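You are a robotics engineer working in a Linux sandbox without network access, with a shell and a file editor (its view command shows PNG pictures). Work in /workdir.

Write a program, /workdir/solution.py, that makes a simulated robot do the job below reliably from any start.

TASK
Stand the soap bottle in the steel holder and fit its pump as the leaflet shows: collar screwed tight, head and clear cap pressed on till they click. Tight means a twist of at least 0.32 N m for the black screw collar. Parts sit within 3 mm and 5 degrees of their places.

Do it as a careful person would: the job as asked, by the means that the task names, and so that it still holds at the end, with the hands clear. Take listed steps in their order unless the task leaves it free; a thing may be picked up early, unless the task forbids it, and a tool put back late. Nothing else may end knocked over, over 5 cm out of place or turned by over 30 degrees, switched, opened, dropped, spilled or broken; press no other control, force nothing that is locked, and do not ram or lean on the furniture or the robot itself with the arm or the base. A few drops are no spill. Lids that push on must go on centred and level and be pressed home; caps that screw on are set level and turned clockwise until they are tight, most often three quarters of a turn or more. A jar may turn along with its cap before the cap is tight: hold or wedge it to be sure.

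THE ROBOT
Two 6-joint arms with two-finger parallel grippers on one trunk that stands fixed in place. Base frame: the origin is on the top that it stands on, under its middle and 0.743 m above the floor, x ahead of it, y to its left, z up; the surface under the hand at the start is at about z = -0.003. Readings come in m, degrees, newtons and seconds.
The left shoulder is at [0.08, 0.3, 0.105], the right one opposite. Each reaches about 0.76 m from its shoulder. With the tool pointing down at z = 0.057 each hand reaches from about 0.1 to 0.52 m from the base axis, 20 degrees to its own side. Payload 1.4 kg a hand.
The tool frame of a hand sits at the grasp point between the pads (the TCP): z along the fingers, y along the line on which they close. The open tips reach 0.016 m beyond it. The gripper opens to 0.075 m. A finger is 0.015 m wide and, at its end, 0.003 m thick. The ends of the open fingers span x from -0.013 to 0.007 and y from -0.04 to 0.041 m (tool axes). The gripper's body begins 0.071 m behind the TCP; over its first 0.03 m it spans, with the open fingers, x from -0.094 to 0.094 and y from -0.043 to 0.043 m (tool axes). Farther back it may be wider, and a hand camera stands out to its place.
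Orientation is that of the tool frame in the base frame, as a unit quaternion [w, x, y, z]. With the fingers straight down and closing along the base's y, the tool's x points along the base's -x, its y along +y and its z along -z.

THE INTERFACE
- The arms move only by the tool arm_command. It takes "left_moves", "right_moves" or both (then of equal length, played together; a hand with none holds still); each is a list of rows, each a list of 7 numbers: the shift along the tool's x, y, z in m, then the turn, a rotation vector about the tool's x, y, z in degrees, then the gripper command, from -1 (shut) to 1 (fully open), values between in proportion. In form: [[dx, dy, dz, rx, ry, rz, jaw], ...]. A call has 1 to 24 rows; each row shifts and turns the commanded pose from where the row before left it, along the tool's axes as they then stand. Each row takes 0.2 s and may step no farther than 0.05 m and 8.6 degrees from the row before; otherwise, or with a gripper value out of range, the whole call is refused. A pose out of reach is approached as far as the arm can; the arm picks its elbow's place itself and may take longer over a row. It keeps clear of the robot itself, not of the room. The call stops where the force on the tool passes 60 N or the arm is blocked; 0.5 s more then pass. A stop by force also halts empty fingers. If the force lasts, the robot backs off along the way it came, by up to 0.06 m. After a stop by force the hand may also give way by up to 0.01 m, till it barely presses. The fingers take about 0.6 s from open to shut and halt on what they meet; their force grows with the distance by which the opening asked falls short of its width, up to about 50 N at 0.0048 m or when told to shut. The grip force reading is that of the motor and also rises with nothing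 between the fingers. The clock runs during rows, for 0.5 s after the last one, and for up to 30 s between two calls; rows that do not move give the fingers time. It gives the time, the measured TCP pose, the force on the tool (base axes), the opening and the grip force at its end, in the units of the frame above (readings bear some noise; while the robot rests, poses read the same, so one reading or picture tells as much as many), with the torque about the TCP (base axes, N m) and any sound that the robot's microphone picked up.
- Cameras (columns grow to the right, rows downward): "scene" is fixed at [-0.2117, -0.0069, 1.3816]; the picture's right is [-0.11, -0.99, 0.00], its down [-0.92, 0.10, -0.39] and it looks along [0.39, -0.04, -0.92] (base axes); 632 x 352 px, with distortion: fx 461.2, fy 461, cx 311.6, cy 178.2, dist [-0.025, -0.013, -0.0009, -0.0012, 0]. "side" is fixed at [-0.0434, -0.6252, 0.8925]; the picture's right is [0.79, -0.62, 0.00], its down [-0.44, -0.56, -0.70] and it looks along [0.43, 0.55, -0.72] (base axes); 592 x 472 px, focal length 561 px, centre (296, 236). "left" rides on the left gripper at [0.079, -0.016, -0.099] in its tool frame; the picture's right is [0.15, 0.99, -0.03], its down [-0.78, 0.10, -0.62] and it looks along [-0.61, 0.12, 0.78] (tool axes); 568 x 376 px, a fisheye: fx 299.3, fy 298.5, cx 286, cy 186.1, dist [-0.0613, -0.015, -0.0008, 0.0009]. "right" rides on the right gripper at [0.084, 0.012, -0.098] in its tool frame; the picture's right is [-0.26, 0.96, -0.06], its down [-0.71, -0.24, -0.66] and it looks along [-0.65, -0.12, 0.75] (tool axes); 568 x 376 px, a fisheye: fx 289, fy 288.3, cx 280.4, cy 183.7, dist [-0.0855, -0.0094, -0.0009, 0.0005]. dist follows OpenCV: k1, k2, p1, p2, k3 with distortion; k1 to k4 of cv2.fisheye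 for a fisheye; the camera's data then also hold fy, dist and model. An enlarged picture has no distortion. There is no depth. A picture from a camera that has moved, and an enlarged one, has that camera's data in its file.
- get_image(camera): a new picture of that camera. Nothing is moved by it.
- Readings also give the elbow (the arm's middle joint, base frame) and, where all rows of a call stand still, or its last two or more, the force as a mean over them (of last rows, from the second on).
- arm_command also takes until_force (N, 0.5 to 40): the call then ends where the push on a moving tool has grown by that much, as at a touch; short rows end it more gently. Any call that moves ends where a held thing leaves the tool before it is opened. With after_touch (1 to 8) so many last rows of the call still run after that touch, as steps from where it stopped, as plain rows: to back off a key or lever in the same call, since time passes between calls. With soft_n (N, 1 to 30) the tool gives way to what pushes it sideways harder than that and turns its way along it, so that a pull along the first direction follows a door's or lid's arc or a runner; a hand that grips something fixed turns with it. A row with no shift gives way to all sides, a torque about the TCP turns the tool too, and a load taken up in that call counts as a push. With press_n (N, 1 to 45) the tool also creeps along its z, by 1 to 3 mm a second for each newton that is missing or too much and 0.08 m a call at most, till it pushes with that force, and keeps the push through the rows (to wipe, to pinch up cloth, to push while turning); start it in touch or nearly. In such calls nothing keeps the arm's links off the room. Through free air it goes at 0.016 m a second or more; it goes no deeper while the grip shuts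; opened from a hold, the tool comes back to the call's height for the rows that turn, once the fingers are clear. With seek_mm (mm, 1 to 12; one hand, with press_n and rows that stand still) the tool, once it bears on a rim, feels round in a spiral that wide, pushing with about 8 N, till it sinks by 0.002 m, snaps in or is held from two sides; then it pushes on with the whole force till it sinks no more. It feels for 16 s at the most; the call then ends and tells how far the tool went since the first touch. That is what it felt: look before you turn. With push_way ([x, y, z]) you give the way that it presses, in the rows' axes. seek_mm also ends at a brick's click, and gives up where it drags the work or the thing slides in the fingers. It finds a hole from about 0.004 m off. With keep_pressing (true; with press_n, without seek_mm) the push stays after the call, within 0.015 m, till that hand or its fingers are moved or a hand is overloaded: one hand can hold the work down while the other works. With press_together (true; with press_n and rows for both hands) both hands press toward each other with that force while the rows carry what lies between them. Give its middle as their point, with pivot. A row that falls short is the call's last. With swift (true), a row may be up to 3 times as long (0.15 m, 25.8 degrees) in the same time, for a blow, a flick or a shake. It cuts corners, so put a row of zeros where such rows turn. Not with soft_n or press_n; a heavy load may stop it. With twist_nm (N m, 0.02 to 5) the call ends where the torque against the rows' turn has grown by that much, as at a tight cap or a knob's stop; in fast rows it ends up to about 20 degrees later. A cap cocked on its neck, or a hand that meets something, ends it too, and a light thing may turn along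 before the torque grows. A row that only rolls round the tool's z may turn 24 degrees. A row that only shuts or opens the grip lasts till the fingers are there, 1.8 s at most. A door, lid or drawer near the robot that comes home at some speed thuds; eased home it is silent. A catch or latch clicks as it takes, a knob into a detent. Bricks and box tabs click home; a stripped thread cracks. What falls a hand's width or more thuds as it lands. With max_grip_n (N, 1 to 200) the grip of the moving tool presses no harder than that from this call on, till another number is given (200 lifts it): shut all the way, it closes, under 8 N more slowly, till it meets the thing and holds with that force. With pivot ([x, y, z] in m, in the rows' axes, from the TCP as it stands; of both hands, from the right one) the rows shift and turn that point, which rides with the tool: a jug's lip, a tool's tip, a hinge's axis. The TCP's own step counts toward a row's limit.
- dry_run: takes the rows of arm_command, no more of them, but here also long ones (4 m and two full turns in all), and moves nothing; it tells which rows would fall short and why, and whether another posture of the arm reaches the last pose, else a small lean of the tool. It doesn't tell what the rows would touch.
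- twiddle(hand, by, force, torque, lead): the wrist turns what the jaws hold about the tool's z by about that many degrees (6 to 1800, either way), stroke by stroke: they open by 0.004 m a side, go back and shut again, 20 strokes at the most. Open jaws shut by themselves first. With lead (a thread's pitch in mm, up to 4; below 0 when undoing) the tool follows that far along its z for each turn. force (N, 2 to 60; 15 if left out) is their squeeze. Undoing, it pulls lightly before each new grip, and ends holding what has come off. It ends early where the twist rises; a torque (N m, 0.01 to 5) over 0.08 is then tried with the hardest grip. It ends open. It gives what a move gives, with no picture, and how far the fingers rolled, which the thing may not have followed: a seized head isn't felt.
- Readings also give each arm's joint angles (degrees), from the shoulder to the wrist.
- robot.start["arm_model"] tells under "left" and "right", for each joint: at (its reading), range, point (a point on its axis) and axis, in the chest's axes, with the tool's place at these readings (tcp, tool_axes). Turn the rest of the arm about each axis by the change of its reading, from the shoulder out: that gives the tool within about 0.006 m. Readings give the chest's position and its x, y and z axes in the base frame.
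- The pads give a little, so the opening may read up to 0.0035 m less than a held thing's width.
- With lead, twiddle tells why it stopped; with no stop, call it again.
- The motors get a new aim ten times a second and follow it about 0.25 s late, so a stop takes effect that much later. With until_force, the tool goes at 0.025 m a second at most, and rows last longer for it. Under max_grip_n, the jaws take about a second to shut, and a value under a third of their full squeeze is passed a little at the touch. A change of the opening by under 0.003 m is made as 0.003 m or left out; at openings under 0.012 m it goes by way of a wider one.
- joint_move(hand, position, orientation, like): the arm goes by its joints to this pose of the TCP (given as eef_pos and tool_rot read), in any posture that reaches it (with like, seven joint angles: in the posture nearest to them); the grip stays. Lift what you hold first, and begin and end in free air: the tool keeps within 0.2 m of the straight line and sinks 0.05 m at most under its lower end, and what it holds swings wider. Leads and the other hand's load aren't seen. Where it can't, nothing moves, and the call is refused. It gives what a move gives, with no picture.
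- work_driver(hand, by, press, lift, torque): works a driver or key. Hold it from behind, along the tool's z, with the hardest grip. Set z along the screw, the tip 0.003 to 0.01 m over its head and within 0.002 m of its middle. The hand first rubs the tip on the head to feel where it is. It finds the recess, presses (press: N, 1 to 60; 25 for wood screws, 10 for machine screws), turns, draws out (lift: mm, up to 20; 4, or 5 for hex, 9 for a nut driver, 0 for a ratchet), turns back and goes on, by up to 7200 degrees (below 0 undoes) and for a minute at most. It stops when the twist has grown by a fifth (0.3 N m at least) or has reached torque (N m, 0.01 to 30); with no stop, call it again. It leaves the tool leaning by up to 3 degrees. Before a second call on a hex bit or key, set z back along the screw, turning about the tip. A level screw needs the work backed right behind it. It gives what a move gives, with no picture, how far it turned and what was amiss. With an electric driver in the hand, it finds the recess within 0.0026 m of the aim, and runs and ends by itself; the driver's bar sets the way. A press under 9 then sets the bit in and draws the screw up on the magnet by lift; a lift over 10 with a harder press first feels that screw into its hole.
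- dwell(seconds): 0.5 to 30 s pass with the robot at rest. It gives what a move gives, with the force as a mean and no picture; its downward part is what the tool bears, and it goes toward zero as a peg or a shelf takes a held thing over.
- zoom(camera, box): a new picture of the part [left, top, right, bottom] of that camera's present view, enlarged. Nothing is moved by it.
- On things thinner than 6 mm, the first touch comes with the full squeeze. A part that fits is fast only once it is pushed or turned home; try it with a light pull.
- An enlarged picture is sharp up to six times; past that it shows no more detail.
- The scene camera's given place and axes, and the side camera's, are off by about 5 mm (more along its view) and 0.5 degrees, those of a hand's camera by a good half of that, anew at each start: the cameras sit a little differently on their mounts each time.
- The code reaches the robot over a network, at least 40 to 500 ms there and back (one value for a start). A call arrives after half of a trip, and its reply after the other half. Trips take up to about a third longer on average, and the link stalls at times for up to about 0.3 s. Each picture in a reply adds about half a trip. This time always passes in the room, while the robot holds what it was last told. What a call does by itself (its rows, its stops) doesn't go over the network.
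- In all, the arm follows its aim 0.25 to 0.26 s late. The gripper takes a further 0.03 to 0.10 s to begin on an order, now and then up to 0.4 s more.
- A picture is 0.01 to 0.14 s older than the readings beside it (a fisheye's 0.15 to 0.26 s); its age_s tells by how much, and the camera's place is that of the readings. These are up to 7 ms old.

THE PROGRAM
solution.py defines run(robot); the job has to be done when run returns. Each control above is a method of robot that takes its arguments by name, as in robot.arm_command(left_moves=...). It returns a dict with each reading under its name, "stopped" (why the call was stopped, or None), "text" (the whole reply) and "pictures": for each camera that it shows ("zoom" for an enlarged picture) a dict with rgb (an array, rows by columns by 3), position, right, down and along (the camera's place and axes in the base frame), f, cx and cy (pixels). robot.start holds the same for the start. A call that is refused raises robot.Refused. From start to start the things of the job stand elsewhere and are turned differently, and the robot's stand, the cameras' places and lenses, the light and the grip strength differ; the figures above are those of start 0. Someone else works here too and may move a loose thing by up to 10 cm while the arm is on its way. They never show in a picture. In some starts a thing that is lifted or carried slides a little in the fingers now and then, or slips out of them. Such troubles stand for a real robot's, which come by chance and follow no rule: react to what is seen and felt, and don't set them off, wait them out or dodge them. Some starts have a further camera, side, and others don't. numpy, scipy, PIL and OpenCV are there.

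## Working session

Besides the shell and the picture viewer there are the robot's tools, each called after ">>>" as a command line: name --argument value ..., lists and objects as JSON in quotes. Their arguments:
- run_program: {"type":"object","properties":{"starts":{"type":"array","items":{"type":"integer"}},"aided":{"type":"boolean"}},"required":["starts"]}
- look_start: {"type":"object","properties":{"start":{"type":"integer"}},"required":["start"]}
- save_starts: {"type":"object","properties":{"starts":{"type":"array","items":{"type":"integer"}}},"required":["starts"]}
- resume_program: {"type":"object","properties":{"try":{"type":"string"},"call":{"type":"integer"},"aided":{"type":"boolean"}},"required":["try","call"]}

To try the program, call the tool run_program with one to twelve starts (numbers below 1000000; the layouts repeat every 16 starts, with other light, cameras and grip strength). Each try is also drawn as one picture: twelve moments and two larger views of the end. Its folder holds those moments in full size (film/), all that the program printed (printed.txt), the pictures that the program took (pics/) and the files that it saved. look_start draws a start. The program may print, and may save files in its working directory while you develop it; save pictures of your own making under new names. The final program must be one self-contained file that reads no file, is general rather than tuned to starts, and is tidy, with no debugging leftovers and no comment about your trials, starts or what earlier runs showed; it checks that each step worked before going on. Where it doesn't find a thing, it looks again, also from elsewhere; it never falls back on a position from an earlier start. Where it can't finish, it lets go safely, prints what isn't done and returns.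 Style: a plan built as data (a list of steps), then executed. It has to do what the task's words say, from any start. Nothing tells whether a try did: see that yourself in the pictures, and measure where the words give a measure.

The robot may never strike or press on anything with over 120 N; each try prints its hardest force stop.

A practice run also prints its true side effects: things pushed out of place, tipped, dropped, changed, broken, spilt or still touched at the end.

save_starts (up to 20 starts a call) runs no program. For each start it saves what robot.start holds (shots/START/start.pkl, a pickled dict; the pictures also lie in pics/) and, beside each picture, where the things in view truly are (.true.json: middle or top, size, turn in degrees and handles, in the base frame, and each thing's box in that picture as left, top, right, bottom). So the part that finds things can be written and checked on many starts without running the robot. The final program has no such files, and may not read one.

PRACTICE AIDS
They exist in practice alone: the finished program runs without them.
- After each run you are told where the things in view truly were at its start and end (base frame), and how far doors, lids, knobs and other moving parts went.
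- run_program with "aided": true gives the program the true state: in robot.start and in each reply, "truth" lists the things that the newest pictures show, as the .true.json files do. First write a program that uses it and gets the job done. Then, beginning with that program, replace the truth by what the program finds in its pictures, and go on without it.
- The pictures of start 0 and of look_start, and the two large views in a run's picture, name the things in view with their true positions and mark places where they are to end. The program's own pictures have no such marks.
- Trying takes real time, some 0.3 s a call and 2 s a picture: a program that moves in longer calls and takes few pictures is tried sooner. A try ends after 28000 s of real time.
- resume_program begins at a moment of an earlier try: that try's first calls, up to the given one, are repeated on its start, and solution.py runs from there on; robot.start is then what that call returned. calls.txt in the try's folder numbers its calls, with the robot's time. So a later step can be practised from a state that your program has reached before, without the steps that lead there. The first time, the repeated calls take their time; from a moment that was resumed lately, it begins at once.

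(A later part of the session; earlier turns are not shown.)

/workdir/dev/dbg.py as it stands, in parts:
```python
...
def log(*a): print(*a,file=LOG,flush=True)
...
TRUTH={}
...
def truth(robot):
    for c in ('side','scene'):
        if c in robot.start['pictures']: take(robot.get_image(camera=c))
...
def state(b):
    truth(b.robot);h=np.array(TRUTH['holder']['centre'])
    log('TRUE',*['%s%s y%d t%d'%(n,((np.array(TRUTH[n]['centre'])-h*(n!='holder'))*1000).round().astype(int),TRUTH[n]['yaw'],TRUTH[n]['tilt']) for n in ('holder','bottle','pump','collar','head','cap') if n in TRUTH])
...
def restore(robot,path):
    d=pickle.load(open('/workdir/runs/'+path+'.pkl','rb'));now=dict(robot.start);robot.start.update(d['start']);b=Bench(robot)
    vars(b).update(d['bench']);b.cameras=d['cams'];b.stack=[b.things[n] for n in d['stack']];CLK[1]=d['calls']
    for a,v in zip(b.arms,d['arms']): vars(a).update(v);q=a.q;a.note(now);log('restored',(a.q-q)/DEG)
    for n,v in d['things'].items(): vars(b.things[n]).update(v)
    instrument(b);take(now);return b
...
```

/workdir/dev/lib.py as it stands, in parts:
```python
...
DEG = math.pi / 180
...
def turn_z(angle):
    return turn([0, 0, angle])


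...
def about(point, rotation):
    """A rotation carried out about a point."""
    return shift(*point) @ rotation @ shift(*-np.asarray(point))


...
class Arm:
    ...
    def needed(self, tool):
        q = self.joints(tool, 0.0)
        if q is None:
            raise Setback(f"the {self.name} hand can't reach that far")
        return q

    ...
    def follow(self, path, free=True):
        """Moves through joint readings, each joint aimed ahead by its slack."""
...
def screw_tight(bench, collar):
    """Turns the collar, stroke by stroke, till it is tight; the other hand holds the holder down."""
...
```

```bash
cd /workdir && cat src/88_fitting.py dev/dbg.py dev/x15.py dev/ed.py dev/s.sh dev/m.py dev/sv.py dev/tr.py build.sh
```

```text
# ---------------------------------------------------------------- putting the parts together

TIP = np.array([7, 0, 16]) * MM  # the corner of the fingers that leads when the hand leans
TIGHT = 0.58  # the reading, in N m, at which the collar is tight with the joints' friction to spare
PRESS = 48  # N, the hardest push on a part that is to click
THREAD_LEAN = 14 * DEG  # with this lean the wrist stays over the collar while the hand turns


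def misfit(bench, part, height):
    """How far a part is beside and above its place at a height, its tilt, and its spin off square."""
    square = seat_pose(bench, part, height, 0)
    off = place(part.pose) - place(square)
    spin = wrap(heading(axis(inv(square) @ part.pose, 0)), 90 * DEG) * (part.seat.period == 90)
    return norm(off[:2]), off[2], part.tilt, spin


def watch(bench, arm, point, tools):
    """Brings the other hand's camera to bear on a point at which an arm works: the arms that see it."""
    helper = bench.other(arm)
    own = heading(point - place(arm.tool @ arm.mount))

    def cost(sight):
        return (abs(angle_between(sight, -UP) - 65 * DEG)
                + 0.5 * abs(abs(wrap(heading(sight) - own)) - 90 * DEG))
    swept = [body for tool in tools for body in arm.bodies(arm.needed(tool), arm.WIDEST)]
    placed = any(bench.look_from(helper, point, distance, cost, swept) for distance in (0.24, 0.3, 0.37, 0.19))
    return [arm, helper] if placed else [arm]


def line_up(bench, arms, part, height, within):
    """Brings a held part onto its base's axis at a height, upright and square."""
    arm = arms[0]
    for _ in range(5):
        beside, above, tilt, spin = misfit(bench, part, height)
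        if beside < within and abs(above) < 2.5 * MM and max(tilt, abs(spin)) < 1.5 * DEG:
            return
        goal = at(place(seat_pose(bench, part, height, 0)),
                  turn_z(-spin) @ align(axis(part.pose), UP) @ part.pose) @ inv(arm.hold)
        if norm(place(goal) - place(arm.tool)) > 3 * MM or max(tilt, abs(spin)) > 3 * DEG:
            arm.line(goal)
        arm.settle(goal, place(arm.hold), 0.5 * within, 6)
        measure(bench, arms, part, 2, bench.stack)
    if misfit(bench, part, height)[0] > 2 * within:
        raise Setback(f"the {part.name} can't be lined up")


def confirm(bench, arms, part, low, high):
    """Looks whether a part sits straight, between two heights; if so, it is part of the stack."""
    bench.stack = [thing for thing in bench.stack if thing is not part]
    measure(bench, arms, part, 3, bench.stack)
    beside, above, tilt, spin = misfit(bench, part, low)
    if beside > 2.6 * MM or not -1.5 < above / MM < high - low + 1.5 or max(tilt, abs(spin)) > 4.7 * DEG:
        raise Setback(f"the {part.name} sits {beside / MM:.1f} mm aside, {above / MM:.1f} mm high "
                      f"and {max(tilt, abs(spin)) / DEG:.0f} degrees off")
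    part.pose = at(place(part.pose), align(axis(part.pose), UP) @ part.pose)
    bench.stack.append(part)


def set_on(bench, part):
    """Fetches a part, lowers it into its seat under the eyes of both hands, and lets it go there."""
    seat, arm = part.seat, fetch(bench, part)
    _, low = next(ways_to_seat(bench, arm, part, arm.hold, 2 * DEG), NO_WAY)
    if low is None:
        raise Setback(f"the {part.name} can't be seated as it is held")
    lift = (seat.stops[0] - seat.rest) * MM * bench.scale
    bench.travel(arm, arm.needed(shift(z=lift) @ low))
    arms = watch(bench, arm, bench.stack[-1].top, [low])
    measure(bench, arms, part, 4, bench.stack)
    for height in seat.stops[:-1]:
        line_up(bench, arms, part, height, (3 if height == seat.stops[0] else 1.2) * MM)
    for _ in range(3):
        line_up(bench, arms, part, seat.stops[-1], 1.0 * MM)
        arm.line(shift(z=-misfit(bench, part, seat.rest)[1]) @ arm.tool, 2 * MM, free=False)
        arm.push(place(arm.tool @ arm.hold), 3)
        measure(bench, arms, part, 2, bench.stack)
        if misfit(bench, part, seat.rest)[1] < 2 * MM:
            break
    else:
        raise Setback(f"the {part.name} doesn't go in")
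    part.clicked = arm.push(place(part.pose), seat.push)
    let_go(arm, min(lift, 0.04))
    confirm(bench, arms, part, seat.home, seat.rest)
    bench.park(*arms)


def press_on(bench, part):
    """Presses on the top of a part with the fingertips till it clicks."""
    gap = 0.5 * width_of(part) - 5 * MM
    for arm in bench.nearest_first(part.top):
        options = [(0, hand_pose(part.top, arm.bearing(part.top) + swing * DEG, lean * DEG) @ shift(*-TIP))
                   for swing in range(-60, 61, 20) for lean in range(6, 40, 3)]
        _, tool = next(choices(bench, arm, options, 0.025, gap, [part, bench.stack[-2]]), NO_WAY)
        if tool is not None:
            break
    else:
        raise Setback(f"no hand can reach the top of the {part.name}")
    bench.travel(arm, arm.needed(shift(z=0.025) @ tool))
    arms = watch(bench, arm, part.middle(), [tool])
    arm.grip(gap)
    for _ in range(2):
        if part.clicked:
            break
        for height in (8 * MM, 3 * MM):
            measure(bench, arms, part, 2, bench.stack[:-1])
            tool = shift(*part.top + height * UP - apply(tool, TIP)) @ tool
            arm.line(tool)
        arm.settle(tool, TIP)
        arm.line(shift(z=-3 * MM) @ tool, free=False)
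        part.clicked = arm.push(part.top, PRESS)
        arm.relax()
        arm.line(shift(z=0.015) @ tool)
    part.pose = shift(z=-misfit(bench, part, part.seat.home)[1]) @ part.pose
    confirm(bench, arms, part, part.seat.home, part.seat.home)
    bench.park(*arms)


def thread_arc(bench, arm, collar, avoid):
    """The longest run of headings, clockwise, through which a hand can turn the collar."""
    obstacles = bench.obstacles(arm, bench.stack) + avoid
    point, opening = collar.on_axis(collar.grip.heights[0]), width_of(collar) + CLEARANCE

    def usable(facing):
        postures = [arm.joints(pads_at(point + up * UP, facing, THREAD_LEAN), 3 * DEG) for up in (-0.01, 0.01)]
        return all(q is not None for q in postures) and bench.room(arm, postures[0], obstacles, opening) > 0.012
    facings = arm.bearing(point) + np.arange(90, -91, -6) * DEG
    return max((list(run) for good, run in itertools.groupby(facings, usable) if good), key=len, default=[])


def holds_on_holder(bench, arm):
    """For each way to press the holder down with shut fingers: its cost, tool pose and the pose before.

    The fingers lie along the bottle, so that they stop it if it swings round their tips.
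    """
    for side, (roll, skew) in itertools.product(range(4), ((-90, 0), (90, 48))):
        frame = bench.stack[0].body().frame @ turn_z(side * 90 * DEG)
        point, along = apply(frame, np.array([-32.5, 6, 34]) * MM), heading(axis(frame, 1)) - skew * DEG
        options = [((4 * swing - 1.5 * lean) * DEG,
                    hand_pose(point, along - swing * DEG, lean * DEG, roll * DEG) @ shift(z=-TIP[2]))
                   for swing in range(0, 49, 8) for lean in (50, 58, 66)]
        for cost, tool in itertools.islice(choices(bench, arm, options, 0.025, 0, bench.stack), 8):
            before = shift(*0.02 * UP - 0.015 * axis(frame, 0)) @ tool
            if arm.joints(before) is not None and bench.route(arm, arm.joints(before)):
                yield cost, tool, before
                break


def plan_screwing(bench, collar):
    """The arm that turns, its run of headings, and the other hand's poses on and over the holder."""
    found = []
    for arm in bench.arms:
        helper = bench.other(arm)
        for cost, tool, before in holds_on_holder(bench, helper):
            arc = thread_arc(bench, arm, collar, helper.bodies(helper.needed(tool), 0))
            if len(arc) > 7:
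                found.append((3.5 * math.log(len(arc)) - cost, arm, arc, tool, before))
    if not found:
        raise Setback("the hands can't get at the collar and the holder together")
    return best_first(found)[0][1:]


def stroke(arm, centre, angle):
    """Turns what the hand grips clockwise by up to an angle, ever more gently; True once it is tight."""
    start, turned, slipping = arm.tool, 0.0, 0
    while turned < angle:
        step = np.clip((TIGHT - arm.torque[2]) / 0.055, 1.5, 9) * DEG
        arm.follow([arm.needed(about(centre, turn_z(-turned - step * share)) @ start) for share in (0.5, 1)],
                   free=False)
        turned += step
        slipping += arm.torque[2] > TIGHT - 0.1
        if arm.torque[2] > TIGHT or slipping > 12:
            return True
    return False


def screw_tight(bench, collar):
    """Turns the collar, stroke by stroke, till it is tight; the other hand holds the holder down."""
    for arm in bench.arms:
        arm.grip(0)
    arm, arc, on_holder, over_holder = plan_screwing(bench, collar)
    helper = bench.other(arm)

    def on_collar(facing):
        return pads_at(collar.on_axis(collar.grip.heights[0]), facing, THREAD_LEAN)
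    bench.travel(helper, helper.needed(over_holder))
    point = bench.stack[0].top
    helper.drift = correct(bench.view(helper, point, 0.06, bench.stack), bench.stack, point) @ helper.drift
    helper.line(shift(z=3 * MM) @ on_holder)
    helper.settle(shift(z=3 * MM) @ on_holder, TIP, 1.5 * MM, 4)
    helper.line(shift(z=-3 * MM) @ on_holder, free=False)
    helper.push(apply(helper.tool, TIP * UP), 28)
    arm.grip(width_of(collar) + CLEARANCE)
    middle = len(arc) // 2
    bench.travel(arm, arm.needed(arm.above(on_collar(arc[middle]), 0.045)))
    measure(bench, [arm], collar, 1, bench.stack[:-1])
    arm.line(on_collar(arc[middle]))
    back, tight = arc[middle::-1], False
    for _ in range(int(1800 * DEG / (arc[0] - arc[-1]))):
        arm.follow([arm.needed(on_collar(facing)) for facing in back])
        measure(bench, [arm], collar, 1, bench.stack[:-1])
        arm.settle(on_collar(arc[0]), PADS, MM, 5)
        arm.grip(0)
        tight = stroke(arm, collar.middle(), arc[0] - arc[-1] - 6 * DEG)
        arm.relax()
        arm.grip(width_of(collar) + CLEARANCE)
        back = arc[::-1]
        if tight:
            break
    arm.rise(0.045)
    helper.relax()
    helper.line(over_holder)
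    if not tight:
        raise Setback("the collar turns without getting tight")
    confirm(bench, [arm], collar, collar.seat.home, collar.seat.home)
    bench.park(arm, helper)
import pickle,time,traceback
np.set_printoptions(precision=2,suppress=True,linewidth=190)
LOG=open('log.txt','w')
def log(*a): print(*a,file=LOG,flush=True)
NM={'bottle board':'rack','cap board':'board'}
TRUTH={}
def take(r):
    for t in r.get('truth') or []: TRUTH[NM.get(t['name'],t['name'].split()[-1])]=t
def truth(robot):
    for c in ('side','scene'):
        if c in robot.start['pictures']: take(robot.get_image(camera=c))
def err(t,pose=None):
    if t.name not in TRUTH or (t.pose is None and pose is None): return '?'
    pose=t.pose if pose is None else pose;tr=TRUTH[t.name]
    m=apply(t.body(pose).frame,t.shape.middle);c=np.array(tr['centre'])
    if t.name=='leaflet': c=apply(at(c,turn_z(tr['yaw']*DEG)),-np.array(tr['size'])/2);m=place(pose)
    return '%s%s t%d/%d'%(t.name,((m-c)*1000).round(0).astype(int),angle_between(axis(pose),UP)/DEG,tr['tilt'])
def draw(view,bodies,cam=None):
    cam=view.pose if cam is None else cam
    im=(255*np.clip(view.rgb/np.percentile(view.rgb,99.7),0,1)**0.8).astype(np.uint8)
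    for b in bodies:
        P,D=visible_edges(b,place(cam),bodies,view.screens(cam))
        for u in lens_pixels(view.lens,apply(inv(cam)@b.frame,P)):
            if np.abs(u).max()<3000: cv2.circle(im,tuple(np.round(u*8).astype(int)),9,(255,0,0),-1,cv2.LINE_AA,3)
    return im
def keep(name,im): cv2.imwrite(name+'.jpg',im[...,::-1])
def plain(v): return dict(pic=v.lens,T=v.pose)
CLK=[0,0];SHOT=[0];LAST={}
def state(b):
    truth(b.robot);h=np.array(TRUTH['holder']['centre'])
    log('TRUE',*['%s%s y%d t%d'%(n,((np.array(TRUTH[n]['centre'])-h*(n!='holder'))*1000).round().astype(int),TRUTH[n]['yaw'],TRUTH[n]['tilt']) for n in ('holder','bottle','pump','collar','head','cap') if n in TRUTH])
def shot(tag,views,bodies,cams):
    SHOT[0]+=1;ims=[cv2.resize(draw(v,bodies,c),(480,480)) for v,c in zip(views,cams)];keep('m%03d_%s'%(SHOT[0],tag),np.hstack(ims));return '#%d'%SHOT[0]
def dump(b):
    keep=lambda o:{k:v for k,v in vars(o).items() if isinstance(v,(np.ndarray,float,bool,int))}
    pickle.dump(dict(start=b.robot.start,bench=keep(b),cams=b.cameras,arms=[keep(a) for a in b.arms],things={n:keep(t) for n,t in b.things.items()},stack=[t.name for t in b.stack],calls=CLK[1]),open('state%d.pkl'%CLK[1],'wb'))
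def restore(robot,path):
    d=pickle.load(open('/workdir/runs/'+path+'.pkl','rb'));now=dict(robot.start);robot.start.update(d['start']);b=Bench(robot)
    vars(b).update(d['bench']);b.cameras=d['cams'];b.stack=[b.things[n] for n in d['stack']];CLK[1]=d['calls']
    for a,v in zip(b.arms,d['arms']): vars(a).update(v);q=a.q;a.note(now);log('restored',(a.q-q)/DEG)
    for n,v in d['things'].items(): vars(b.things[n]).update(v)
    instrument(b);take(now);return b
def instrument(b):
    G=globals();R=b.robot
    class P:
        def __getattr__(s,k):
            f=getattr(R,k)
            if k not in('arm_command','zoom','get_image','dwell'): return f
            def g(**kw):
                r=f(**kw);CLK[1]+=1;CLK[0]=r.get('clock',CLK[0])
                if r.get('stopped') or r.get('heard'): log('   !!',CLK,r.get('stopped'),r.get('heard'))
                if 'out of reach' in r['text']: log('   OOR',[l for l in r['text'].split('\n') if 'reach' in l or 'joint' in l],len(kw.get('left_moves') or kw['right_moves']),LAST.get('goal'))
                return r
            return g
    b.robot=P()
    for a in b.arms: a.robot=b.robot
    def wrapf(name,after=None,before=None,ns=G):
        f=ns[name] if ns is G else getattr(ns,name)
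        def g(*a,**k):
            if before: before(*a,**k)
            try: r=f(*a,**k)
            except Setback as e:
                if name=='measure': after(None,*a,**k)
                raise
            if after: after(r,*a,**k)
            return r
        g.__name__=name
        if ns is G: G[name]=g
        else: setattr(ns,name,g)
    def mf(part,h): m=misfit(b,part,h);return 'side %.1f z %.1f tilt %.1f spin %.1f'%(m[0]*1e3,m[1]*1e3/b.scale+h,m[2]/DEG,m[3]/DEG)
    wrapf('lay',lambda r,views,cams,part,pose,spread,others=():(LAST.get('views') is not views or r[0].support>LAST['r'][0].support) and LAST.update(r=r,views=views,things=[part,*others]))
    def am(r,bench,arms,part,tilt,stack=()):
        m,P=LAST['r'];n=len(arms);a=arms[0]
        log('  meas',CLK[1],part.name,shot(part.name,LAST['views'],[t.body(p) for t,p in zip(LAST['things'],P[n:])],P),'sc',m.scores[:,0],m.scores[:,-1] if stack else '',mf(part,0)+(' P%.2f'%(misfit(b,b.things['pump'],0)[1]*1e3/b.scale) if len(stack)>2 else '') if stack else 'at %s t%.0f'%((part.middle()*1000).round(1),part.tilt/DEG),'hold %s'%(apply(inv(a.tool),part.on_axis(part.grip.heights[0]))*1000).round(1))
    wrapf('measure',am)
    def ar(r,views,part,point): log('  recog',CLK[1],part.name,shot('r'+part.name,views,[part.body(r[1])],[v.pose for v in views]),r[0].scores.ravel(),'sup %d'%r[0].support,r[2],(part.middle(r[1])*1000).round(),'t%d h%d'%(angle_between(axis(r[1]),UP)/DEG,heading(axis(r[1]))/DEG))
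    wrapf('recognise',ar)
    wrapf('plan_grasp',lambda r,bench,part:log(' plan',part.name,r[0].name,'direct' if r[2] is None else 'LAYOVER %d'%(r[2]/DEG),'q',(r[0].joints(r[1])/DEG).round(),'lean %d'%(angle_between(axis(r[1]),-UP)/DEG)))
    wrapf('watch',lambda r,*a:log(' watch',*[(x.name,(x.q/DEG).round()) for x in r]))
    wrapf('plan_screwing',lambda r,*a:log(' screw',r[0].name,'arc',len(r[1])*6-6,'helper',(b.other(r[0]).joints(r[2])/DEG).round()))
    wrapf('push',lambda r,a,p,f:log('  push',CLK[1],f,'click' if r else '','F',a.force),ns=Arm)
    wrapf('grip',lambda r,a,w,f=200:w<a.opening-.002 and log('  gripped %.1f'%(a.opening*1000)),ns=Arm)
    wrapf('travel',None,lambda b,a,q:LAST.update(goal=((a.q/DEG).round(),(q/DEG).round())),ns=Bench)
    TQ=[]
    wrapf('note',lambda r,a,rep:TQ.append(a.torque[2]),ns=Arm)
    wrapf('stroke',lambda r,a,*k:log('  stroke',CLK[1],r,' '.join('%d'%(100*t) for t in TQ),'F',a.force),lambda *a:TQ.clear())
    for n in ('set_on','screw_tight','press_on'): wrapf(n,None,lambda bench,part,n=n:log('==',n,part.name,CLK,'cpu %d'%time.process_time()) or dump(b))
def true_pose(b,t):
    tr=TRUTH[t.name];R=turn_z(tr['yaw']*DEG)@(turn_y(90*DEG) if tr['tilt']>45 else np.eye(4))
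    return at(np.array(tr['centre'])-t.middle(R),R)
def locate(b,t):
    for k in range(3):
        if t.pose is not None and inspect(b,t): return
        log('INSPECT FAILED',t.name)
        for a in b.arms: b.park(a)
        truth(b.robot);t.pose=shift(*b.off)@true_pose(b,t)
    raise Setback('not found')
def run(robot):
    b=Bench(robot);instrument(b);take(robot.start)
    try:
        for a in b.arms:
            a.rise(.03);a.rise(.06)
        survey(b);truth(b.robot)
        for n in ('bottle','pump','collar','head','cap'):
            t=b.things[n]
            if n in TRUTH and (t.pose is None or norm(t.middle()-TRUTH[n]['centre'])>.03): log('SURVEY MISSED',n);t.pose=true_pose(b,t)
        calibrate(b);b.off=b.things['holder'].middle()-TRUTH['holder']['centre']
        for f,n in ((set_on,'bottle'),(set_on,'pump'),(set_on,'collar'),(screw_tight,'collar'),(set_on,'head'),(press_on,'head'),(set_on,'cap'),(press_on,'cap')):
            f(b,b.things[n]);state(b)
    except Exception: log(traceback.format_exc()[-900:]);state(b)
def sub(f,a,b,n=1):
    import glob
    f=f if '/' in f else glob.glob(f'/workdir/src/{f}*')[0]
    s=open(f).read(); assert a in s,(f,a); open(f,'w').write(s.replace(a,b,n))
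def cut(f,a,b,new):
    import glob
    f=f if '/' in f else glob.glob(f'/workdir/src/{f}*')[0]
    s=open(f).read(); i=s.index(a); j=s.index(b,i) if b else len(s); open(f,'w').write(s[:i]+new+s[j:])
#!/bin/sh
# summary of a run: dev/s.sh 032
cd /workdir; for d in runs/$1_*; do echo "--- $d"; grep -h "^ plan\|^ screw\|FAILED\|MISSED\|!!\|OOR\|Setback\|Error\|SETBACK\|Refused\|stroke.*True\|push.* 48 " $d/log.txt | grep -v raise | sed 's/array//g; s/  */ /g; s/\.\([] ]\)/\1/g' | cut -c1-${2:-130}; grep TRUE $d/log.txt | tail -1 | sed 's/  */ /g'; done
import sys,glob; sys.path.insert(0,'dev')
from mont import mont
r,s=sys.argv[1].split('_');d=glob.glob(f'runs/{int(r):03d}_start{s}')[0]
mont([glob.glob(f'{d}/m{int(k):03d}_*')[0] for k in sys.argv[4:]],'v/a.png',int(sys.argv[2]),float(sys.argv[3]))
"""offline survey test; args 0..29"""
import sys,time,os; sys.path.insert(0,'dev')
from tr import *
import lib
NM=dict(rack='bottle board',board='cap board')
FS=sorted(glob.glob('runs/02[78]*/data.pkl'))
def load(s):
    if s<16:
        d=pickle.load(open(f'data/survey{s}.pkl','rb'));T=short(truths(s));v=level(d,box=(-.05,.7,-.56,.48));Q=[d['q']['left'],d['q']['right']];T={n:T[NM.get(n,n)] for n in all_things()}
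    else:
        d=pickle.load(open(FS[s-16],'rb'));T=d['truth0'];v=View(d['plan']['pic'],d['plan']['T']);Q=d['q'];s=int(FS[s-16].split('start')[1].split('/')[0])
    class R: start=dict(pickle.load(open(f'shots/{s%16}/start.pkl','rb')))
    b=Bench(R)
    for a,q in zip(b.arms,Q): a.q=a.parked=np.array(q)
    L=d['lens'] if 'lens' in d else d['start']['pictures']['scene'];H,W=v.rgb.shape[:2]
    px=lens_pixels(L,apply(inv(camera_pose(L)),v.on_level(np.dstack(np.meshgrid(np.arange(W),np.arange(H))),0)))
    v=level_view(v.rgb.copy(),place(v.pose),1500,np.all((px>0)&(px<np.array(L['rgb'].shape[1::-1])-1),axis=2))
    lib.plan_view=lambda *a:v
    return s,b,next(outlooks(b)),T
if __name__=='__main__':
  for k in map(int,sys.argv[1:]):
    s,b,v,T=load(k);o=[];t0=time.time()
    for n,t in b.things.items():
        f=sightings(b,v,t);tr=T[n];c=np.array(tr['centre'])
        if n=='leaflet': c=apply(at(c,turn_z(tr['yaw']*DEG)),-np.array(tr['size'])/2)
        ok=[norm(((place(x[1]) if n=='leaflet' else apply(x[1],t.shape.middle))-c)[:2])<.036 for x in f]
        good=[x for x,g in zip(f,ok) if g];bad=[x for x,g in zip(f,ok) if not g]
        n!='pump' and o.append('%s%s%s/%s'%(n[:2],'' if ok[:1]==[True] else '!!',*['%d'%(100*x[0][0]) if x else '-' for x in (good,bad)]))
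        if n=='leaflet': o[-1]+='(%d,%d)'%(norm((place(f[0][1])-c)[:2])*1000,wrap(heading(axis(f[0][1],0))-tr['yaw']*DEG)/DEG)
        for tag,x in (('F',bad),('T',good)):
            if bad and x and (not good or bad[0][0]>good[0][0]-.06) and (tag=='F' or not ok[0]) and n!='rack':
                im=v.rgb.copy();B=t.body(x[0][1]);P=v.pixels(apply(B.frame,visible_edges(B,place(v.pose),[B],v.screens(v.pose))[0]));r=220 if n=='leaflet' else 110 if n=='bottle' else 75
                im=cv2.resize(cv2.getRectSubPix(im,(2*r,2*r),tuple(P.mean(0))),(200,200),interpolation=cv2.INTER_AREA)
                for u in ((P-P.mean(0))*100/r+100)[::2]: cv2.circle(im,tuple(u.astype(int)),0,(255,0,0),-1)
                cv2.putText(im,'%d %s %s %d %d'%(s,n[:3],tag,x[0][2]*100,x[0][3]*100),(2,14),0,.5,(255,255,0));cv2.imwrite(f'/tmp/fp/{n}_{k}_{tag}.png',im[...,::-1])
        if good: t.pose=good[0][1];P=t.shape.points;print(n,*(v.tone(apply(t.pose,.6*P+.4*P.mean(0)))-v.ground_tone),file=open('/tmp/tones','a'));v.leave_out(t.body())
    print(k,s,*o,'%.0fs'%(time.time()-t0),flush=True)
import json,glob,pickle,sys; sys.path.insert(0,'dev')
from lib import *
def truths(s):
    T={}
    for f in glob.glob(f'shots/{s}/**/*.true.json',recursive=True):
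        j=json.load(open(f)); j=j if isinstance(j,list) else j.get('things',j)
        for t in j: T[t['name']]=t
    return T
def short(T): return {(n if 'board' in n else n.split()[-1]):t for n,t in T.items()}
def level(d,ppm=1500,box=(-.04,.62,-.54,.46)):
    cam=camera_pose(d['lens']);eye=place(cam);pose=at(eye,turn_z(-90*DEG)@turn_x(math.pi))
    lens=dict(f=ppm*eye[2],cx=(box[3]-eye[1])*ppm,cy=(box[1]-eye[0])*ppm)
    xs=box[1]-np.arange(int((box[1]-box[0])*ppm))/ppm;ys=box[3]-np.arange(int((box[3]-box[2])*ppm))/ppm
    P=apply(inv(cam),np.dstack([*np.meshgrid(xs,ys,indexing='ij'),np.zeros((len(xs),len(ys)))]))
    base=sample(d['lens']['rgb'],lens_pixels(d['lens'],P)).astype(np.float32);out=base.copy()
    for t in d['tiles']:
        px=lens_pixels(t,P);ok=np.all((px>0)&(px<np.array(t['rgb'].shape[1::-1])-1),axis=2)
        if ok.any(): s=sample(t['rgb'],px)[ok];out[ok]=s*np.median(base[ok]/(s+.5),axis=0)
    return View(dict(lens,rgb=np.clip(out,0,255).astype(np.uint8)),pose)
#!/bin/sh
# concatenates src/*.py (and any experiment files given) into solution.py
cd /workdir; python3 - "$@" <<'PY'
import sys,glob
parts=[open(f).read().strip('\n') for f in sorted(glob.glob('src/*.py'))]
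open('dev/lib.py','w').write('\n\n\n'.join(parts)+'\n')
open('solution.py','w').write('\n\n\n'.join(parts+[open(f).read().strip('\n') for f in sys.argv[1:]])+'\n')
PY
python3 -m py_compile solution.py
```

View /workdir/start0/pics/000_side.png

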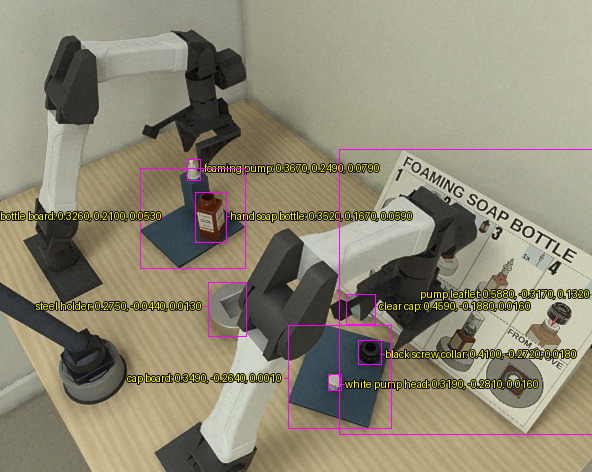

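```bash
cd /workdir && cat dev/mock.py dev/par.sh dev/g.py; cat /tmp/r.py; ls runs | tail -20; ls data | head -40
```

```text
"""offline kinematic run of the plan: python3 dev/mock.py layouts...  (>=100: shuffled small parts)"""
import os,sys,time,traceback; sys.path.insert(0,'dev')
from tr import *
import lib
np.set_printoptions(precision=0,suppress=True,linewidth=190)
NM=dict(rack='bottle board',board='cap board')
class Mock:
    def __init__(s,k):
        s.start=pickle.load(open(f'shots/{k}/start.pkl','rb'));s.r={k:v for k,v in s.start.items() if k!='pictures'};s.r.update(stopped=None,text='');s.rows=0;s.floor=0
    def arm_command(s,**kw):
        h='left' if 'left_moves' in kw else 'right';T=shift(*s.r[h+'_eef_pos']);T[:3,:3]=Rotation.from_quat(np.roll(s.r[h+'_tool_rot'],-1)).as_matrix()
        for r in kw[h+'_moves']:
            assert norm(r[:3])<.05 and norm(r[3:6])<8.6;T=T@from_steps(np.r_[r[:3],np.array(r[3:6])*DEG]);s.rows+=1
        s.r[h+'_eef_pos']=place(T);s.r[h+'_tool_rot']=np.roll(Rotation.from_matrix(T[:3,:3]).as_quat(),1);s.r[h+'_opening']=max((r[6]+1)/2*.075,s.floor);return dict(s.r)
def make(k):
    R=Mock(k%16);b=Bench(R);T=short(truths(k%16));b.scale=T['holder']['size'][0]/.106;b.table=T['holder']['foot_top_z'][0];rng=np.random.default_rng(k)
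    for a in b.arms: a.offset=rng.normal(0,1.2*DEG,6);a.SLACK=a.SLACK*0
    for n,t in b.things.items():
        tr=T[NM.get(n,n)];c=np.array(tr['centre']);Y=turn_z(tr['yaw']*DEG);t.size=scaled(b.scale if n not in('leaflet','board') else 1)
        if n=='leaflet': t.pose=at(c,Y)@shift(*-np.array(tr['size'])/2);continue
        if tr['tilt']>45: Y=Y@turn_z(math.pi*(rng.integers(2)+.5*(n=='head')))@turn_y(90*DEG)@turn_z(rng.uniform(1,5))
        t.pose=at(c-t.middle(Y),Y)
    if k>=100:
        for n in ('collar','head','cap'):
            t=b.things[n];c=t.middle()
            while True:
                Y=turn_z(rng.uniform(0,7))@turn_y(DEG*rng.choice({'cap':[90,90,90,0],'head':[0,0,90,180],'collar':[0,0,0,90,180]}[n]))@turn_z(rng.uniform(1,5));p=b.ground(c+rng.uniform(-.07,.07,3))
                t.pose=at(p-t.middle(Y)*[1,1,0]-UP*t.heights(Y)[0],Y)
                if least_gap([t.body(shift(z=.008)@t.pose)],[o.body() for o in b.resting([t])]+[b.stand])>.006: break
    return b
OUT=[]
def locate(b,t):
    V=[]
    class W: pass
    def view(a,*k): w=W();w.pose=a.tool@a.mount;return w
    b.view=view;lib.correct=lambda *a:np.eye(4)
    for i in range(2):
        V.append(close_view(b,t,t.middle(),V))
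        if V[-1] is None: raise Setback('no view')
    if angle_between(*[place(v.pose)-t.middle() for v in V])<30*DEG: OUT.append('(narrow)')
def measure(b,arms,t,tilt,stack=()):
    if arms[0].load is t: t.pose=arms[0].tool@arms[0].hold
def hook(n,f):
    g=getattr(lib,n)
    def h(*a): r=g(*a);return f(r,*a) or r
    setattr(lib,n,h)
lib.locate,lib.measure=locate,measure;Arm.push=lambda a,p,f:f>30
hook('plan_grasp',lambda r,b,t:OUT.append('%s%s%d'%(r[0].name[0].upper(),'' if r[2] is None else '~%d:'%(r[2]/DEG),angle_between(axis(r[1]),-UP)/DEG)))
hook('watch',lambda r,*a:OUT.append('MONO') if len(r)<2 else None)
hook('plan_screwing',lambda r,b,c:OUT.append('%s%d w%d l%d'%(r[0].name[0].upper(),len(r[1])*6-6,round((heading(axis(b.stack[0].pose,1))-heading(axis(r[2])))/DEG)%90,angle_between(axis(r[2]),-UP)/DEG)))
def pd(b,arm,*a):
    t=arm.load;PD(b,arm,*a);m=t.middle();z=axis(t.pose);q=round(t.tilt/(90*DEG))
    P=align(z,UP if q==0 else -UP if q==2 else z*[1,1,0])@t.pose;P=shift(*m-t.middle(P))@P;t.pose=shift(z=b.ground(m)[2]-t.heights(P)[0])@P
    OUT.append('(%d)'%(angle_between(z,axis(t.pose))/DEG))
PD=lib.put_down;lib.put_down=pd
def st(r,*a):
    c=B.things['collar'];c.pose=shift(z=-.004*B.scale)@c.pose;return misfit(B,c,-13)[1]<.001
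hook('stroke',st)
if __name__=='__main__':
  for k in map(int,sys.argv[1:]):
    B=b=make(k);OUT.clear();t0=time.time()
    try:
        for a in b.arms:
            a.rise(.03);a.rise(.06)
        for a in b.arms: b.park(a)
        for f,n in ((set_on,'bottle'),(set_on,'pump'),(set_on,'collar'),(screw_tight,'collar'),(set_on,'head'),(press_on,'head'),(set_on,'cap'),(press_on,'cap')):
            if n=='head' and 'SC' in os.environ: break
            OUT.append('|'+(n[:3] if f is set_on else f.__name__[:2]));b.robot.floor=width_of(b.things[n])-.001 if f is not press_on else 0;f(b,b.things[n])
    except Setback as e: OUT.append('FAIL %s %s'%(e,[x.name for x in traceback.extract_tb(e.__traceback__)][1:]))
    print(k,*OUT,'rows',b.robot.rows,'%ds'%(time.time()-t0),flush=True)
#!/bin/bash
# dev/par.sh script args... : splits args over two processes
export OMP_NUM_THREADS=1; S=$1; shift; A=(); B=(); i=0
for x in "$@"; do if ((i++%2)); then B+=($x); else A+=($x); fi; done
python3 $S "${A[@]}" > /tmp/o0 2>&1 & python3 $S "${B[@]}" > /tmp/o1 2>&1; wait; cat /tmp/o0 /tmp/o1 | sort -n -s -k1,1
import sys; sys.path.insert(0,'dev')
from mock import *
for arg in sys.argv[1:]:
    k,n=arg.split(':');k=int(k);b=make(k)
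    for a in b.arms: a.q=a.parked
    for m in ('bottle','pump','collar','head','cap'):
        if m==n: break
        t=b.things[m];t.pose=seat_pose(b,t,t.seat.home,0);b.stack.append(t)
    t=b.things[n];op=width_of(t)+CLEARANCE
    for a in b.arms:
        T=[x for _,x in choices(b,a,list(grasps(t)),t.grip.lift*MM,op,[t])]
        if not T and a.name=='left': continue
        d=t.middle()-a.chain.base
        def sl(tool): return round(math.asin(np.clip(-axis(tool,0)[2],-1,1))/DEG)
        fw=sorted(sl(x) for x in T if axis(x,0)@axis(t.pose)<0);bw=sorted(sl(x) for x in T if axis(x,0)@axis(t.pose)>0)
        print(k,n,a.name,'r %.2f'%norm(d[:2]),'dir %d'%(wrap(heading(axis(t.pose))-heading(d))/DEG),'fwd',fw[:1],fw[-1:],'back',bw[:1],bw[-1:],'spots',len(free_spots(b,a,t)))
import sys,time; sys.path.insert(0,'dev')
from tr import *
import lib
np.set_printoptions(precision=2,suppress=True,linewidth=190)
F=finger_shape();L=[];lay0=lib.lay
def lay1(*a):
    r=lay0(*a);L.append(r);return r
lib.lay=lay1
for f in sorted(glob.glob('runs/02[78]*/data.pkl'))[int(sys.argv[1])::2]:
    D=pickle.load(open(f,'rb'));th=all_things();o=[]
    for n,t in th.items(): t.pose,t.size=D['poses'][n]
    for n in ('bottle','collar','head','cap'):
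        S=[s for s in D['shots'] if s['name']==n]
        if not S: continue
        t=th[n];t.size=scaled(D['scale']);t0=time.time()
        V=[View(s['pic'],s['T'],[(b,.8*MM) for b in both_fingers(F,inv(s['mount']),s['opening'])]) for s in S]
        L.clear();c=np.array(S[-1]['truth']['centre']);m,P,sure=recognise(V,t,c)
        riv=max([x[0].support for x in L if abs(axis(x[1][-1])@axis(P))<.9 or (n!='cap' and axis(x[1][-1])@axis(P)<0)],default=0)
        o.append('%s %.2f %d/%d %s t%d/%d e%d %.0fs'%(n[:3],m.score,m.support,riv,'' if sure else 'UNSURE',angle_between(axis(P),UP)/DEG,S[-1]['truth']['tilt'],norm(t.middle(P)-c)*1000,time.time()-t0)+(' MOVED' if norm(c-S[0]['truth']['centre'])>.004 else ''))
    print(f[14:16],*o,sep=' | ',flush=True)
029_start10
029_start17
030_start16
030_start17
030_start18
030_start19
030_start20
030_start21
030_start22
030_start23
031_start16
031_start22
032_start16
032_start17
032_start19
033_start3
033_start5
034_start3
035_start0
035_start3
survey0.pkl
survey1.pkl
survey10.pkl
survey11.pkl
survey12.pkl
survey13.pkl
survey14.pkl
survey15.pkl
survey2.pkl
survey3.pkl
survey4.pkl
survey5.pkl
survey6.pkl
survey7.pkl
survey8.pkl
survey9.pkl
```

```bash
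cd /workdir && ls runs/033_start3 | grep -v "^m[0-9]" ; cat runs/033_start3/printed.txt | head; grep -h '!!' runs/*/log.txt | sed 's/\[.*\]//' | sort | uniq -c; echo; cut -c1-200 runs/035_start3/log.txt | tail -42; cat runs/034_start3/log.txt | cut -c1-220 | tail -30
```

```text
calls.txt
film
film.png
log.txt
pics
printed.txt
solution.py
      2    !!  None snap

  meas 481 collar #46 sc [0.57] [0.77] side 0.7 z -10.3 tilt 0.6 spin 0.0 P106.10 hold [ 1.  -0.3  6.9]
  gripped 35.8
  stroke 490 False 13 16 11 17 12 11 12 14 F [-9.   8.4 -0.6]
  meas 495 collar #47 sc [0.57] [0.77] side 0.8 z -10.8 tilt 0.7 spin 0.0 P105.97 hold [ 1.  -1.   7.7]
  gripped 35.8
  stroke 505 False 12 16 14 13 13 7 12 10 F [-2.8  2.6  0.9]
  meas 510 collar #48 sc [0.6] [0.8] side 1.3 z -11.8 tilt 0.9 spin 0.0 P106.01 hold [ 1.3 -0.2  8. ]
  gripped 35.8
  stroke 519 False 10 11 8 16 14 12 8 15 F [-6.   6.3  1. ]
  meas 524 collar #49 sc [0.6] [0.79] side 1.5 z -12.4 tilt 1.0 spin 0.0 P105.97 hold [ 2.7 -0.8  7.8]
  gripped 36.2
  stroke 538 False 13 10 15 14 10 13 16 13 F [-5.1  6.   0. ]
  meas 543 collar #50 sc [0.61] [0.79] side 1.0 z -12.7 tilt 1.1 spin 0.0 P105.92 hold [ 0.1 -0.6  6.5]
  gripped 36.2
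  stroke 557 True 13 16 11 13 21 42 45 49 42 43 65 F [-1.1 -2.2  0.2]
  meas 565 collar #51 sc [0.62] [0.68] side 0.2 z -12.8 tilt 1.0 spin 0.0 P105.87 hold [14.1 -3.4 56. ]
TRUE holder[342 -23  10] y175 t0 bottle[ 0  0 47] y175 t0 pump[ 0  0 71] y-60 t0 collar[  0   0 100] y-2 t0 head[  43 -205   -6] y2 t90 cap[-154 -282    2] y0 t90
== set_on head [698.2, 573] cpu 62
  recog 580 head #52 [0.74 0.65] sup 161 False [ 381. -226.   -2.] t89 h-87
  recog 584 head #53 [0.72 0.64 0.63] sup 219 False [ 381. -227.   -2.] t89 h-87
  recog 587 head #54 [0.71 0.61 0.68] sup 222 True [ 381. -227.   -2.] t90 h92
Traceback (most recent call last):
  File "solution.py", line 1922, in run
    f(b,b.things[n]);state(b)
    ~^^^^^^^^^^^^^^^
  File "solution.py", line 1872, in g
    try: r=f(*a,**k)
           ~^^^^^^^^
  File "solution.py", line 1656, in set_on
    seat, arm = part.seat, fetch(bench, part)
                           ~~~~~^^^^^^^^^^^^^
  File "solution.py", line 1585, in fetch
    arm, tool, tilt = plan_grasp(bench, part)
                      ~~~~~~~~~~^^^^^^^^^^^^^
  File "solution.py", line 1872, in g
    try: r=f(*a,**k)
           ~^^^^^^^^
  File "solution.py", line 1545, in plan_grasp
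    raise Setback(f"no hand can take the {part.name} where it is")
<run_path>.Setback: no hand can take the head where it is

TRUE holder[342 -23  10] y175 t0 bottle[ 0  0 47] y175 t0 pump[ 0  0 71] y-60 t0 collar[  0   0 100] y-2 t0 head[  43 -205   -6] y2 t90 cap[-154 -282    2] y0 t90
4 Tz 0.26 F [3.  2.5 3.6] d [ 0. -0.  0.] helper F [ 0.4  1.9 24.5] [ 0. -0. -0.] ([0.347, -0.025], -172.0) -175.0 10.0
8 Tz 0.42 F [4.1 1.9 2.3] d [0. 0. 0.] helper F [ 0.   0.7 24.7] [ 0.  0. -0.] ([0.347, -0.026], -173.0) -176.0 7.0
12 Tz 0.38 F [4.6 3.4 3.5] d [ 1. -1.  1.] helper F [-1.3  1.2 25.6] [-0.  1. -0.] ([0.347, -0.027], -176.0) -179.0 2.0
16 Tz 0.50 F [7.7 5.5 6.9] d [ 1. -2.  1.] helper F [-1.3  0.6 26.3] [-0.  2. -0.] ([0.348, -0.028], -180.0) 178.0 -2.0
20 Tz 0.31 F [ 2.8 -1.   6.4] d [ 0. -2.  1.] helper F [ 0.4  1.1 23.4] [-1.  2. -0.] ([0.348, -0.029], 178.0) 175.0 -6.0
24 Tz 0.47 F [ 0.1 -2.5  2.3] d [ 0. -3.  1.] helper F [-1.2  1.2 25.8] [-1.  3.  0.] ([0.348, -0.031], 174.0) 172.0 -9.0
28 Tz 0.42 F [ 3.2 -0.1  3. ] d [ 0. -4.  1.] helper F [-1.8  0.3 25.2] [-0.  4. -0.] ([0.349, -0.033], 170.0) 168.0 -14.0
32 Tz 0.42 F [ 2.4 -0.8 -1.4] d [ 1. -5.  1.] helper F [-0.7  0.4 25. ] [-0.  4. -0.] ([0.349, -0.035], 166.0) 164.0 -18.0
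36 Tz 0.45 F [-1.1 -4.2  1.3] d [ 1. -7.  1.] helper F [-1.9 -0.2 26.2] [-0.  5. -0.] ([0.349, -0.036], 163.0) 161.0 -21.0
40 Tz 0.53 F [5.4 3.  6.4] d [ 1. -8.  1.] helper F [-0.3  0.9 23.7] [-0.  5. -0.] ([0.349, -0.038], 159.0) 158.0 -25.0
44 Tz 0.48 F [ 1.4 -1.7  0.4] d [ 1. -9.  1.] helper F [-2.6  1.3 26.3] [-0.  6.  0.] ([0.349, -0.04], 156.0) 154.0 -29.0
48 Tz 0.40 F [ 1.6 -0.7  0.9] d [  0. -10.   1.] helper F [-1.5  1.  25.6] [-0.  6.  0.] ([0.348, -0.042], 152.0) 150.0 -34.0
52 Tz 0.22 F [3.4 1.1 4. ] d [  0. -10.   1.] helper F [-1.8  0.8 24.8] [-0.  6. -0.] ([0.348, -0.043], 149.0) 148.0 -38.0
56 Tz 0.19 F [4.  0.7 4.4] d [  0. -10.   1.] helper F [-2.   1.5 25.7] [-0.  6. -0.] ([0.348, -0.043], 149.0) 148.0 -43.0
60 Tz 0.14 F [ 0.4 -2.4  3.1] d [  0. -10.   1.] helper F [-1.6  1.7 25.7] [-0.  6. -0.] ([0.348, -0.043], 149.0) 148.0 -47.0
64 Tz 0.17 F [ 0.5 -2.6  0.8] d [  0. -10.   1.] helper F [-1.   1.6 23.6] [-0.  6. -0.] ([0.348, -0.043], 149.0) 148.0 -51.0
```

```bash
cd /workdir && cat dev/x16.py; head -12 runs/034_start3/log.txt | cut -c1-200; head -3 runs/034_start3/calls.txt; tail -2 runs/034_start3/calls.txt; grep -A60 "== screw" runs/033_start3/log.txt | cut -c1-170 | grep -v gripped | head -40; tail -3 runs/035_start3/calls.txt
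```

```text
def run(robot):
    robot.start["pictures"]={c:robot.get_image(camera=c)["pictures"][c] for c in ("left","right","scene","side")};robot.start.setdefault("arm_model",pickle.load(open("/workdir/shots/3/start.pkl","rb"))["arm_model"])
    b=Bench(robot);L,R=b.arms;R.width=R.opening
    R.grip(0);c=apply(R.tool,PADS);start=R.tool;l0=place(L.tool)
    for k in range(1,17):
        R.follow([R.needed(about(c,turn_z(-(k-1+s)*4*DEG))@start) for s in (.5,1)],free=False)
        r=robot.get_image(camera='side' if 'side' in robot.start['pictures'] else 'scene');take(r);r=robot.dwell(seconds=.5);L.note(r)
        log(k*4,'Tz %.2f'%R.torque[2],'F',R.force,'d',((apply(R.tool,PADS)-c)*1000).round(),'helper F',L.force,((place(L.tool)-l0)*1000).round(),*[(TRUTH[n]['centre'][:2],TRUTH[n]['yaw']) for n in ('holder',)],TRUTH['bottle']['yaw'],TRUTH.get('collar',{}).get('yaw'))
4 Tz 0.26 F [3.  2.5 3.6] d [ 0. -0.  0.] helper F [ 0.4  1.9 24.5] [ 0. -0. -0.] ([0.347, -0.025], -172.0) -175.0 10.0
8 Tz 0.42 F [4.1 1.9 2.3] d [0. 0. 0.] helper F [ 0.   0.7 24.7] [ 0.  0. -0.] ([0.347, -0.026], -173.0) -176.0 7.0
12 Tz 0.38 F [4.6 3.4 3.5] d [ 1. -1.  1.] helper F [-1.3  1.2 25.6] [-0.  1. -0.] ([0.347, -0.027], -176.0) -179.0 2.0
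16 Tz 0.50 F [7.7 5.5 6.9] d [ 1. -2.  1.] helper F [-1.3  0.6 26.3] [-0.  2. -0.] ([0.348, -0.028], -180.0) 178.0 -2.0
20 Tz 0.31 F [ 2.8 -1.   6.4] d [ 0. -2.  1.] helper F [ 0.4  1.1 23.4] [-1.  2. -0.] ([0.348, -0.029], 178.0) 175.0 -6.0
24 Tz 0.47 F [ 0.1 -2.5  2.3] d [ 0. -3.  1.] helper F [-1.2  1.2 25.8] [-1.  3.  0.] ([0.348, -0.031], 174.0) 172.0 -9.0
28 Tz 0.42 F [ 3.2 -0.1  3. ] d [ 0. -4.  1.] helper F [-1.8  0.3 25.2] [-0.  4. -0.] ([0.349, -0.033], 170.0) 168.0 -14.0
32 Tz 0.42 F [ 2.4 -0.8 -1.4] d [ 1. -5.  1.] helper F [-0.7  0.4 25. ] [-0.  4. -0.] ([0.349, -0.035], 166.0) 164.0 -18.0
36 Tz 0.45 F [-1.1 -4.2  1.3] d [ 1. -7.  1.] helper F [-1.9 -0.2 26.2] [-0.  5. -0.] ([0.349, -0.036], 163.0) 161.0 -21.0
40 Tz 0.53 F [5.4 3.  6.4] d [ 1. -8.  1.] helper F [-0.3  0.9 23.7] [-0.  5. -0.] ([0.349, -0.038], 159.0) 158.0 -25.0
44 Tz 0.48 F [ 1.4 -1.7  0.4] d [ 1. -9.  1.] helper F [-2.6  1.3 26.3] [-0.  6.  0.] ([0.349, -0.04], 156.0) 154.0 -29.0
48 Tz 0.40 F [ 1.6 -0.7  0.9] d [  0. -10.   1.] helper F [-1.5  1.  25.6] [-0.  6.  0.] ([0.348, -0.042], 152.0) 150.0 -34.0
1 1.8 s arm_command
2 4.6 s arm_command
3 6.4 s arm_command
539 644.6 s get_image
540 645.7 s dwell
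== screw_tight collar [363.1, 278] cpu 45
 screw right arc 168 helper [-77.  36.   6.  36.  57.  11.]
  push 293 20  F [-0.1  1.8 25.7]
  meas 297 collar #36 sc [0.63] [0.78] side 0.7 z -5.2 tilt 0.4 spin 0.0 hold [ 8.1  0.3 50.4]
  meas 300 collar #37 sc [0.65] [0.78] side 0.7 z -4.9 tilt 0.3 spin 0.0 hold [1.  1.3 9.4]
  stroke 323 False 14 11 14 9 12 11 16 11 11 12 11 13 14 15 9 8 14 12 11 8 F [-3.5 -5.4  0.6]
  meas 329 collar #38 sc [0.64] [0.8] side 1.0 z -6.0 tilt 0.2 spin 0.0 hold [2.6 1.  9.5]
  stroke 355 False 11 13 8 8 13 10 13 11 15 11 16 10 17 13 12 10 9 10 10 11 F [-4.6 -6.9  0.1]
  meas 361 collar #39 sc [0.65] [0.8] side 0.8 z -7.6 tilt 0.3 spin 0.0 hold [ 3.4 -0.3 11.2]
  stroke 384 False 7 16 11 15 9 16 10 11 9 11 9 12 11 10 19 16 9 11 8 16 F [ 1.1 -0.6 -0.8]
  meas 390 collar #40 sc [0.64] [0.77] side 0.8 z -9.0 tilt 0.3 spin 0.0 hold [ 1.3 -0.   8.3]
  stroke 411 False 9 14 11 11 11 8 13 16 10 7 16 13 11 11 7 16 9 13 8 14 F [ 0.4 -0.5 -0.1]
  meas 417 collar #41 sc [0.63] [0.76] side 0.6 z -10.4 tilt 0.4 spin 0.0 hold [ 2.9  0.9 10.9]
  stroke 443 False 16 7 3 9 11 14 18 17 9 14 12 12 16 16 13 13 14 11 8 8 F [-4.  -4.   0.5]
  meas 449 collar #42 sc [0.64] [0.76] side 0.6 z -11.4 tilt 0.4 spin 0.0 hold [ 1.9  0.  10. ]
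  stroke 474 False 16 9 9 11 12 8 12 13 8 7 15 15 13 13 8 10 9 15 14 34 F [-1.9 -5.6  0.2]
  meas 480 collar #43 sc [0.64] [0.78] side 0.8 z -12.8 tilt 0.3 spin 0.0 hold [ 4.4 -0.3 11.5]
  stroke 529 True 35 38 49 44 40 41 43 40 41 17 33 42 20 40 42 52 42 46 45 45 32 32 43 42 45 45 42 39 41 44 46 44 44 48 43 47 42 46 43 44 38 43 63 F [-4.5 -9.3 -1.9]
  meas 537 collar #44 sc [0.14] [0.13] side 0.8 z -12.8 tilt 0.3 spin 0.0 hold [ 2.1 32.2 52.6]
Traceback (most recent call last):
  File "solution.py", line 1894, in run
    f(b,b.things[n]);state(b)
    ~^^^^^^^^^^^^^^^
  File "solution.py", line 1844, in g
    try: r=f(*a,**k)
           ~^^^^^^^^
  File "solution.py", line 1789, in screw_tight
    confirm(bench, [arm], collar, collar.seat.home, collar.seat.home)
    ~~~~~~~^^^^^^^^^^^^^^^^^^^^^^^^^^^^^^^^^^^^^^^^^^^^^^^^^^^^^^^^^^
  File "solution.py", line 1645, in confirm
    measure(bench, arms, part, 3, bench.stack)
    ~~~~~~~^^^^^^^^^^^^^^^^^^^^^^^^^^^^^^^^^^^
  File "solution.py", line 1844, in g
    try: r=f(*a,**k)
           ~^^^^^^^^
  File "solution.py", line 1415, in measure
    raise Setback(f"the {part.name if seen[0] < 0.3 else stack[-1].name} isn't seen where it should be")
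<run_path>.Setback: the collar isn't seen where it should be

TRUE holder[327 -59  10] y88 t0 bottle[ 0 -1 47] y87 t0 pump[ 0 -1 71] y-150 t0 collar[  0  -1 100] y-121 t0 head[  58 -169   -6] y2 t90 cap[-139 -246    2] y0 t90
588 728.2 s arm_command
589 728.7 s get_image
590 728.8 s get_image
```

```bash
cd /workdir && cat > dev/x17.py <<'EOF'
def run(robot):
    b=restore(robot,'035_start3/state573');collar=b.things['collar']
    N=[0]
    def rel():
        truth(b.robot);y={n:TRUTH[n]['yaw'] for n in ('holder','bottle','pump','collar')}
        return 'hold %d bot %d pump %d collar %d'%(y['holder'],y['bottle']-y['holder'],(y['pump']-y['bottle'])%360,(y['collar']-y['bottle'])%360),TRUTH['collar']['centre'][2],TRUTH['pump']['centre'][2]
    def stroke2(arm,centre,angle):
        N[0]+=1;start=arm.tool;sg=-1 if N[0]<3 else 1;log('stroke',N[0],rel(),{k:v for k,v in TRUTH['collar'].items() if k not in('box',)})
        for k in range(1,16):
            arm.follow([arm.needed(about(centre,turn_z(sg*(k-1+s)*2*DEG))@start) for s in (.5,1)],free=False)
            log(k*2,'Tz %.2f'%arm.torque[2],'F',arm.force,*rel())
            if abs(arm.torque[2])>[0,.62,.85,.6][N[0]]: break
        return N[0]>2
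    globals()['stroke']=stroke2
    try: screw_tight(b,collar)
    except Exception: log(traceback.format_exc()[-900:])
    state(b)
EOF
./build.sh dev/dbg.py dev/x17.py; grep -n "" runs/035_start3/calls.txt | sed -n '570,582p'
```

```text
570:570 697.0 s arm_command
571:571 698.2 s arm_command
572:572 698.3 s get_image
573:573 698.4 s get_image
574:574 699.6 s arm_command
575:575 703.1 s arm_command
576:576 703.2 s zoom
577:577 703.4 s zoom
578:578 706.9 s arm_command
579:579 707.0 s zoom
580:580 707.1 s zoom
581:581 714.2 s arm_command
582:582 715.9 s arm_command
```

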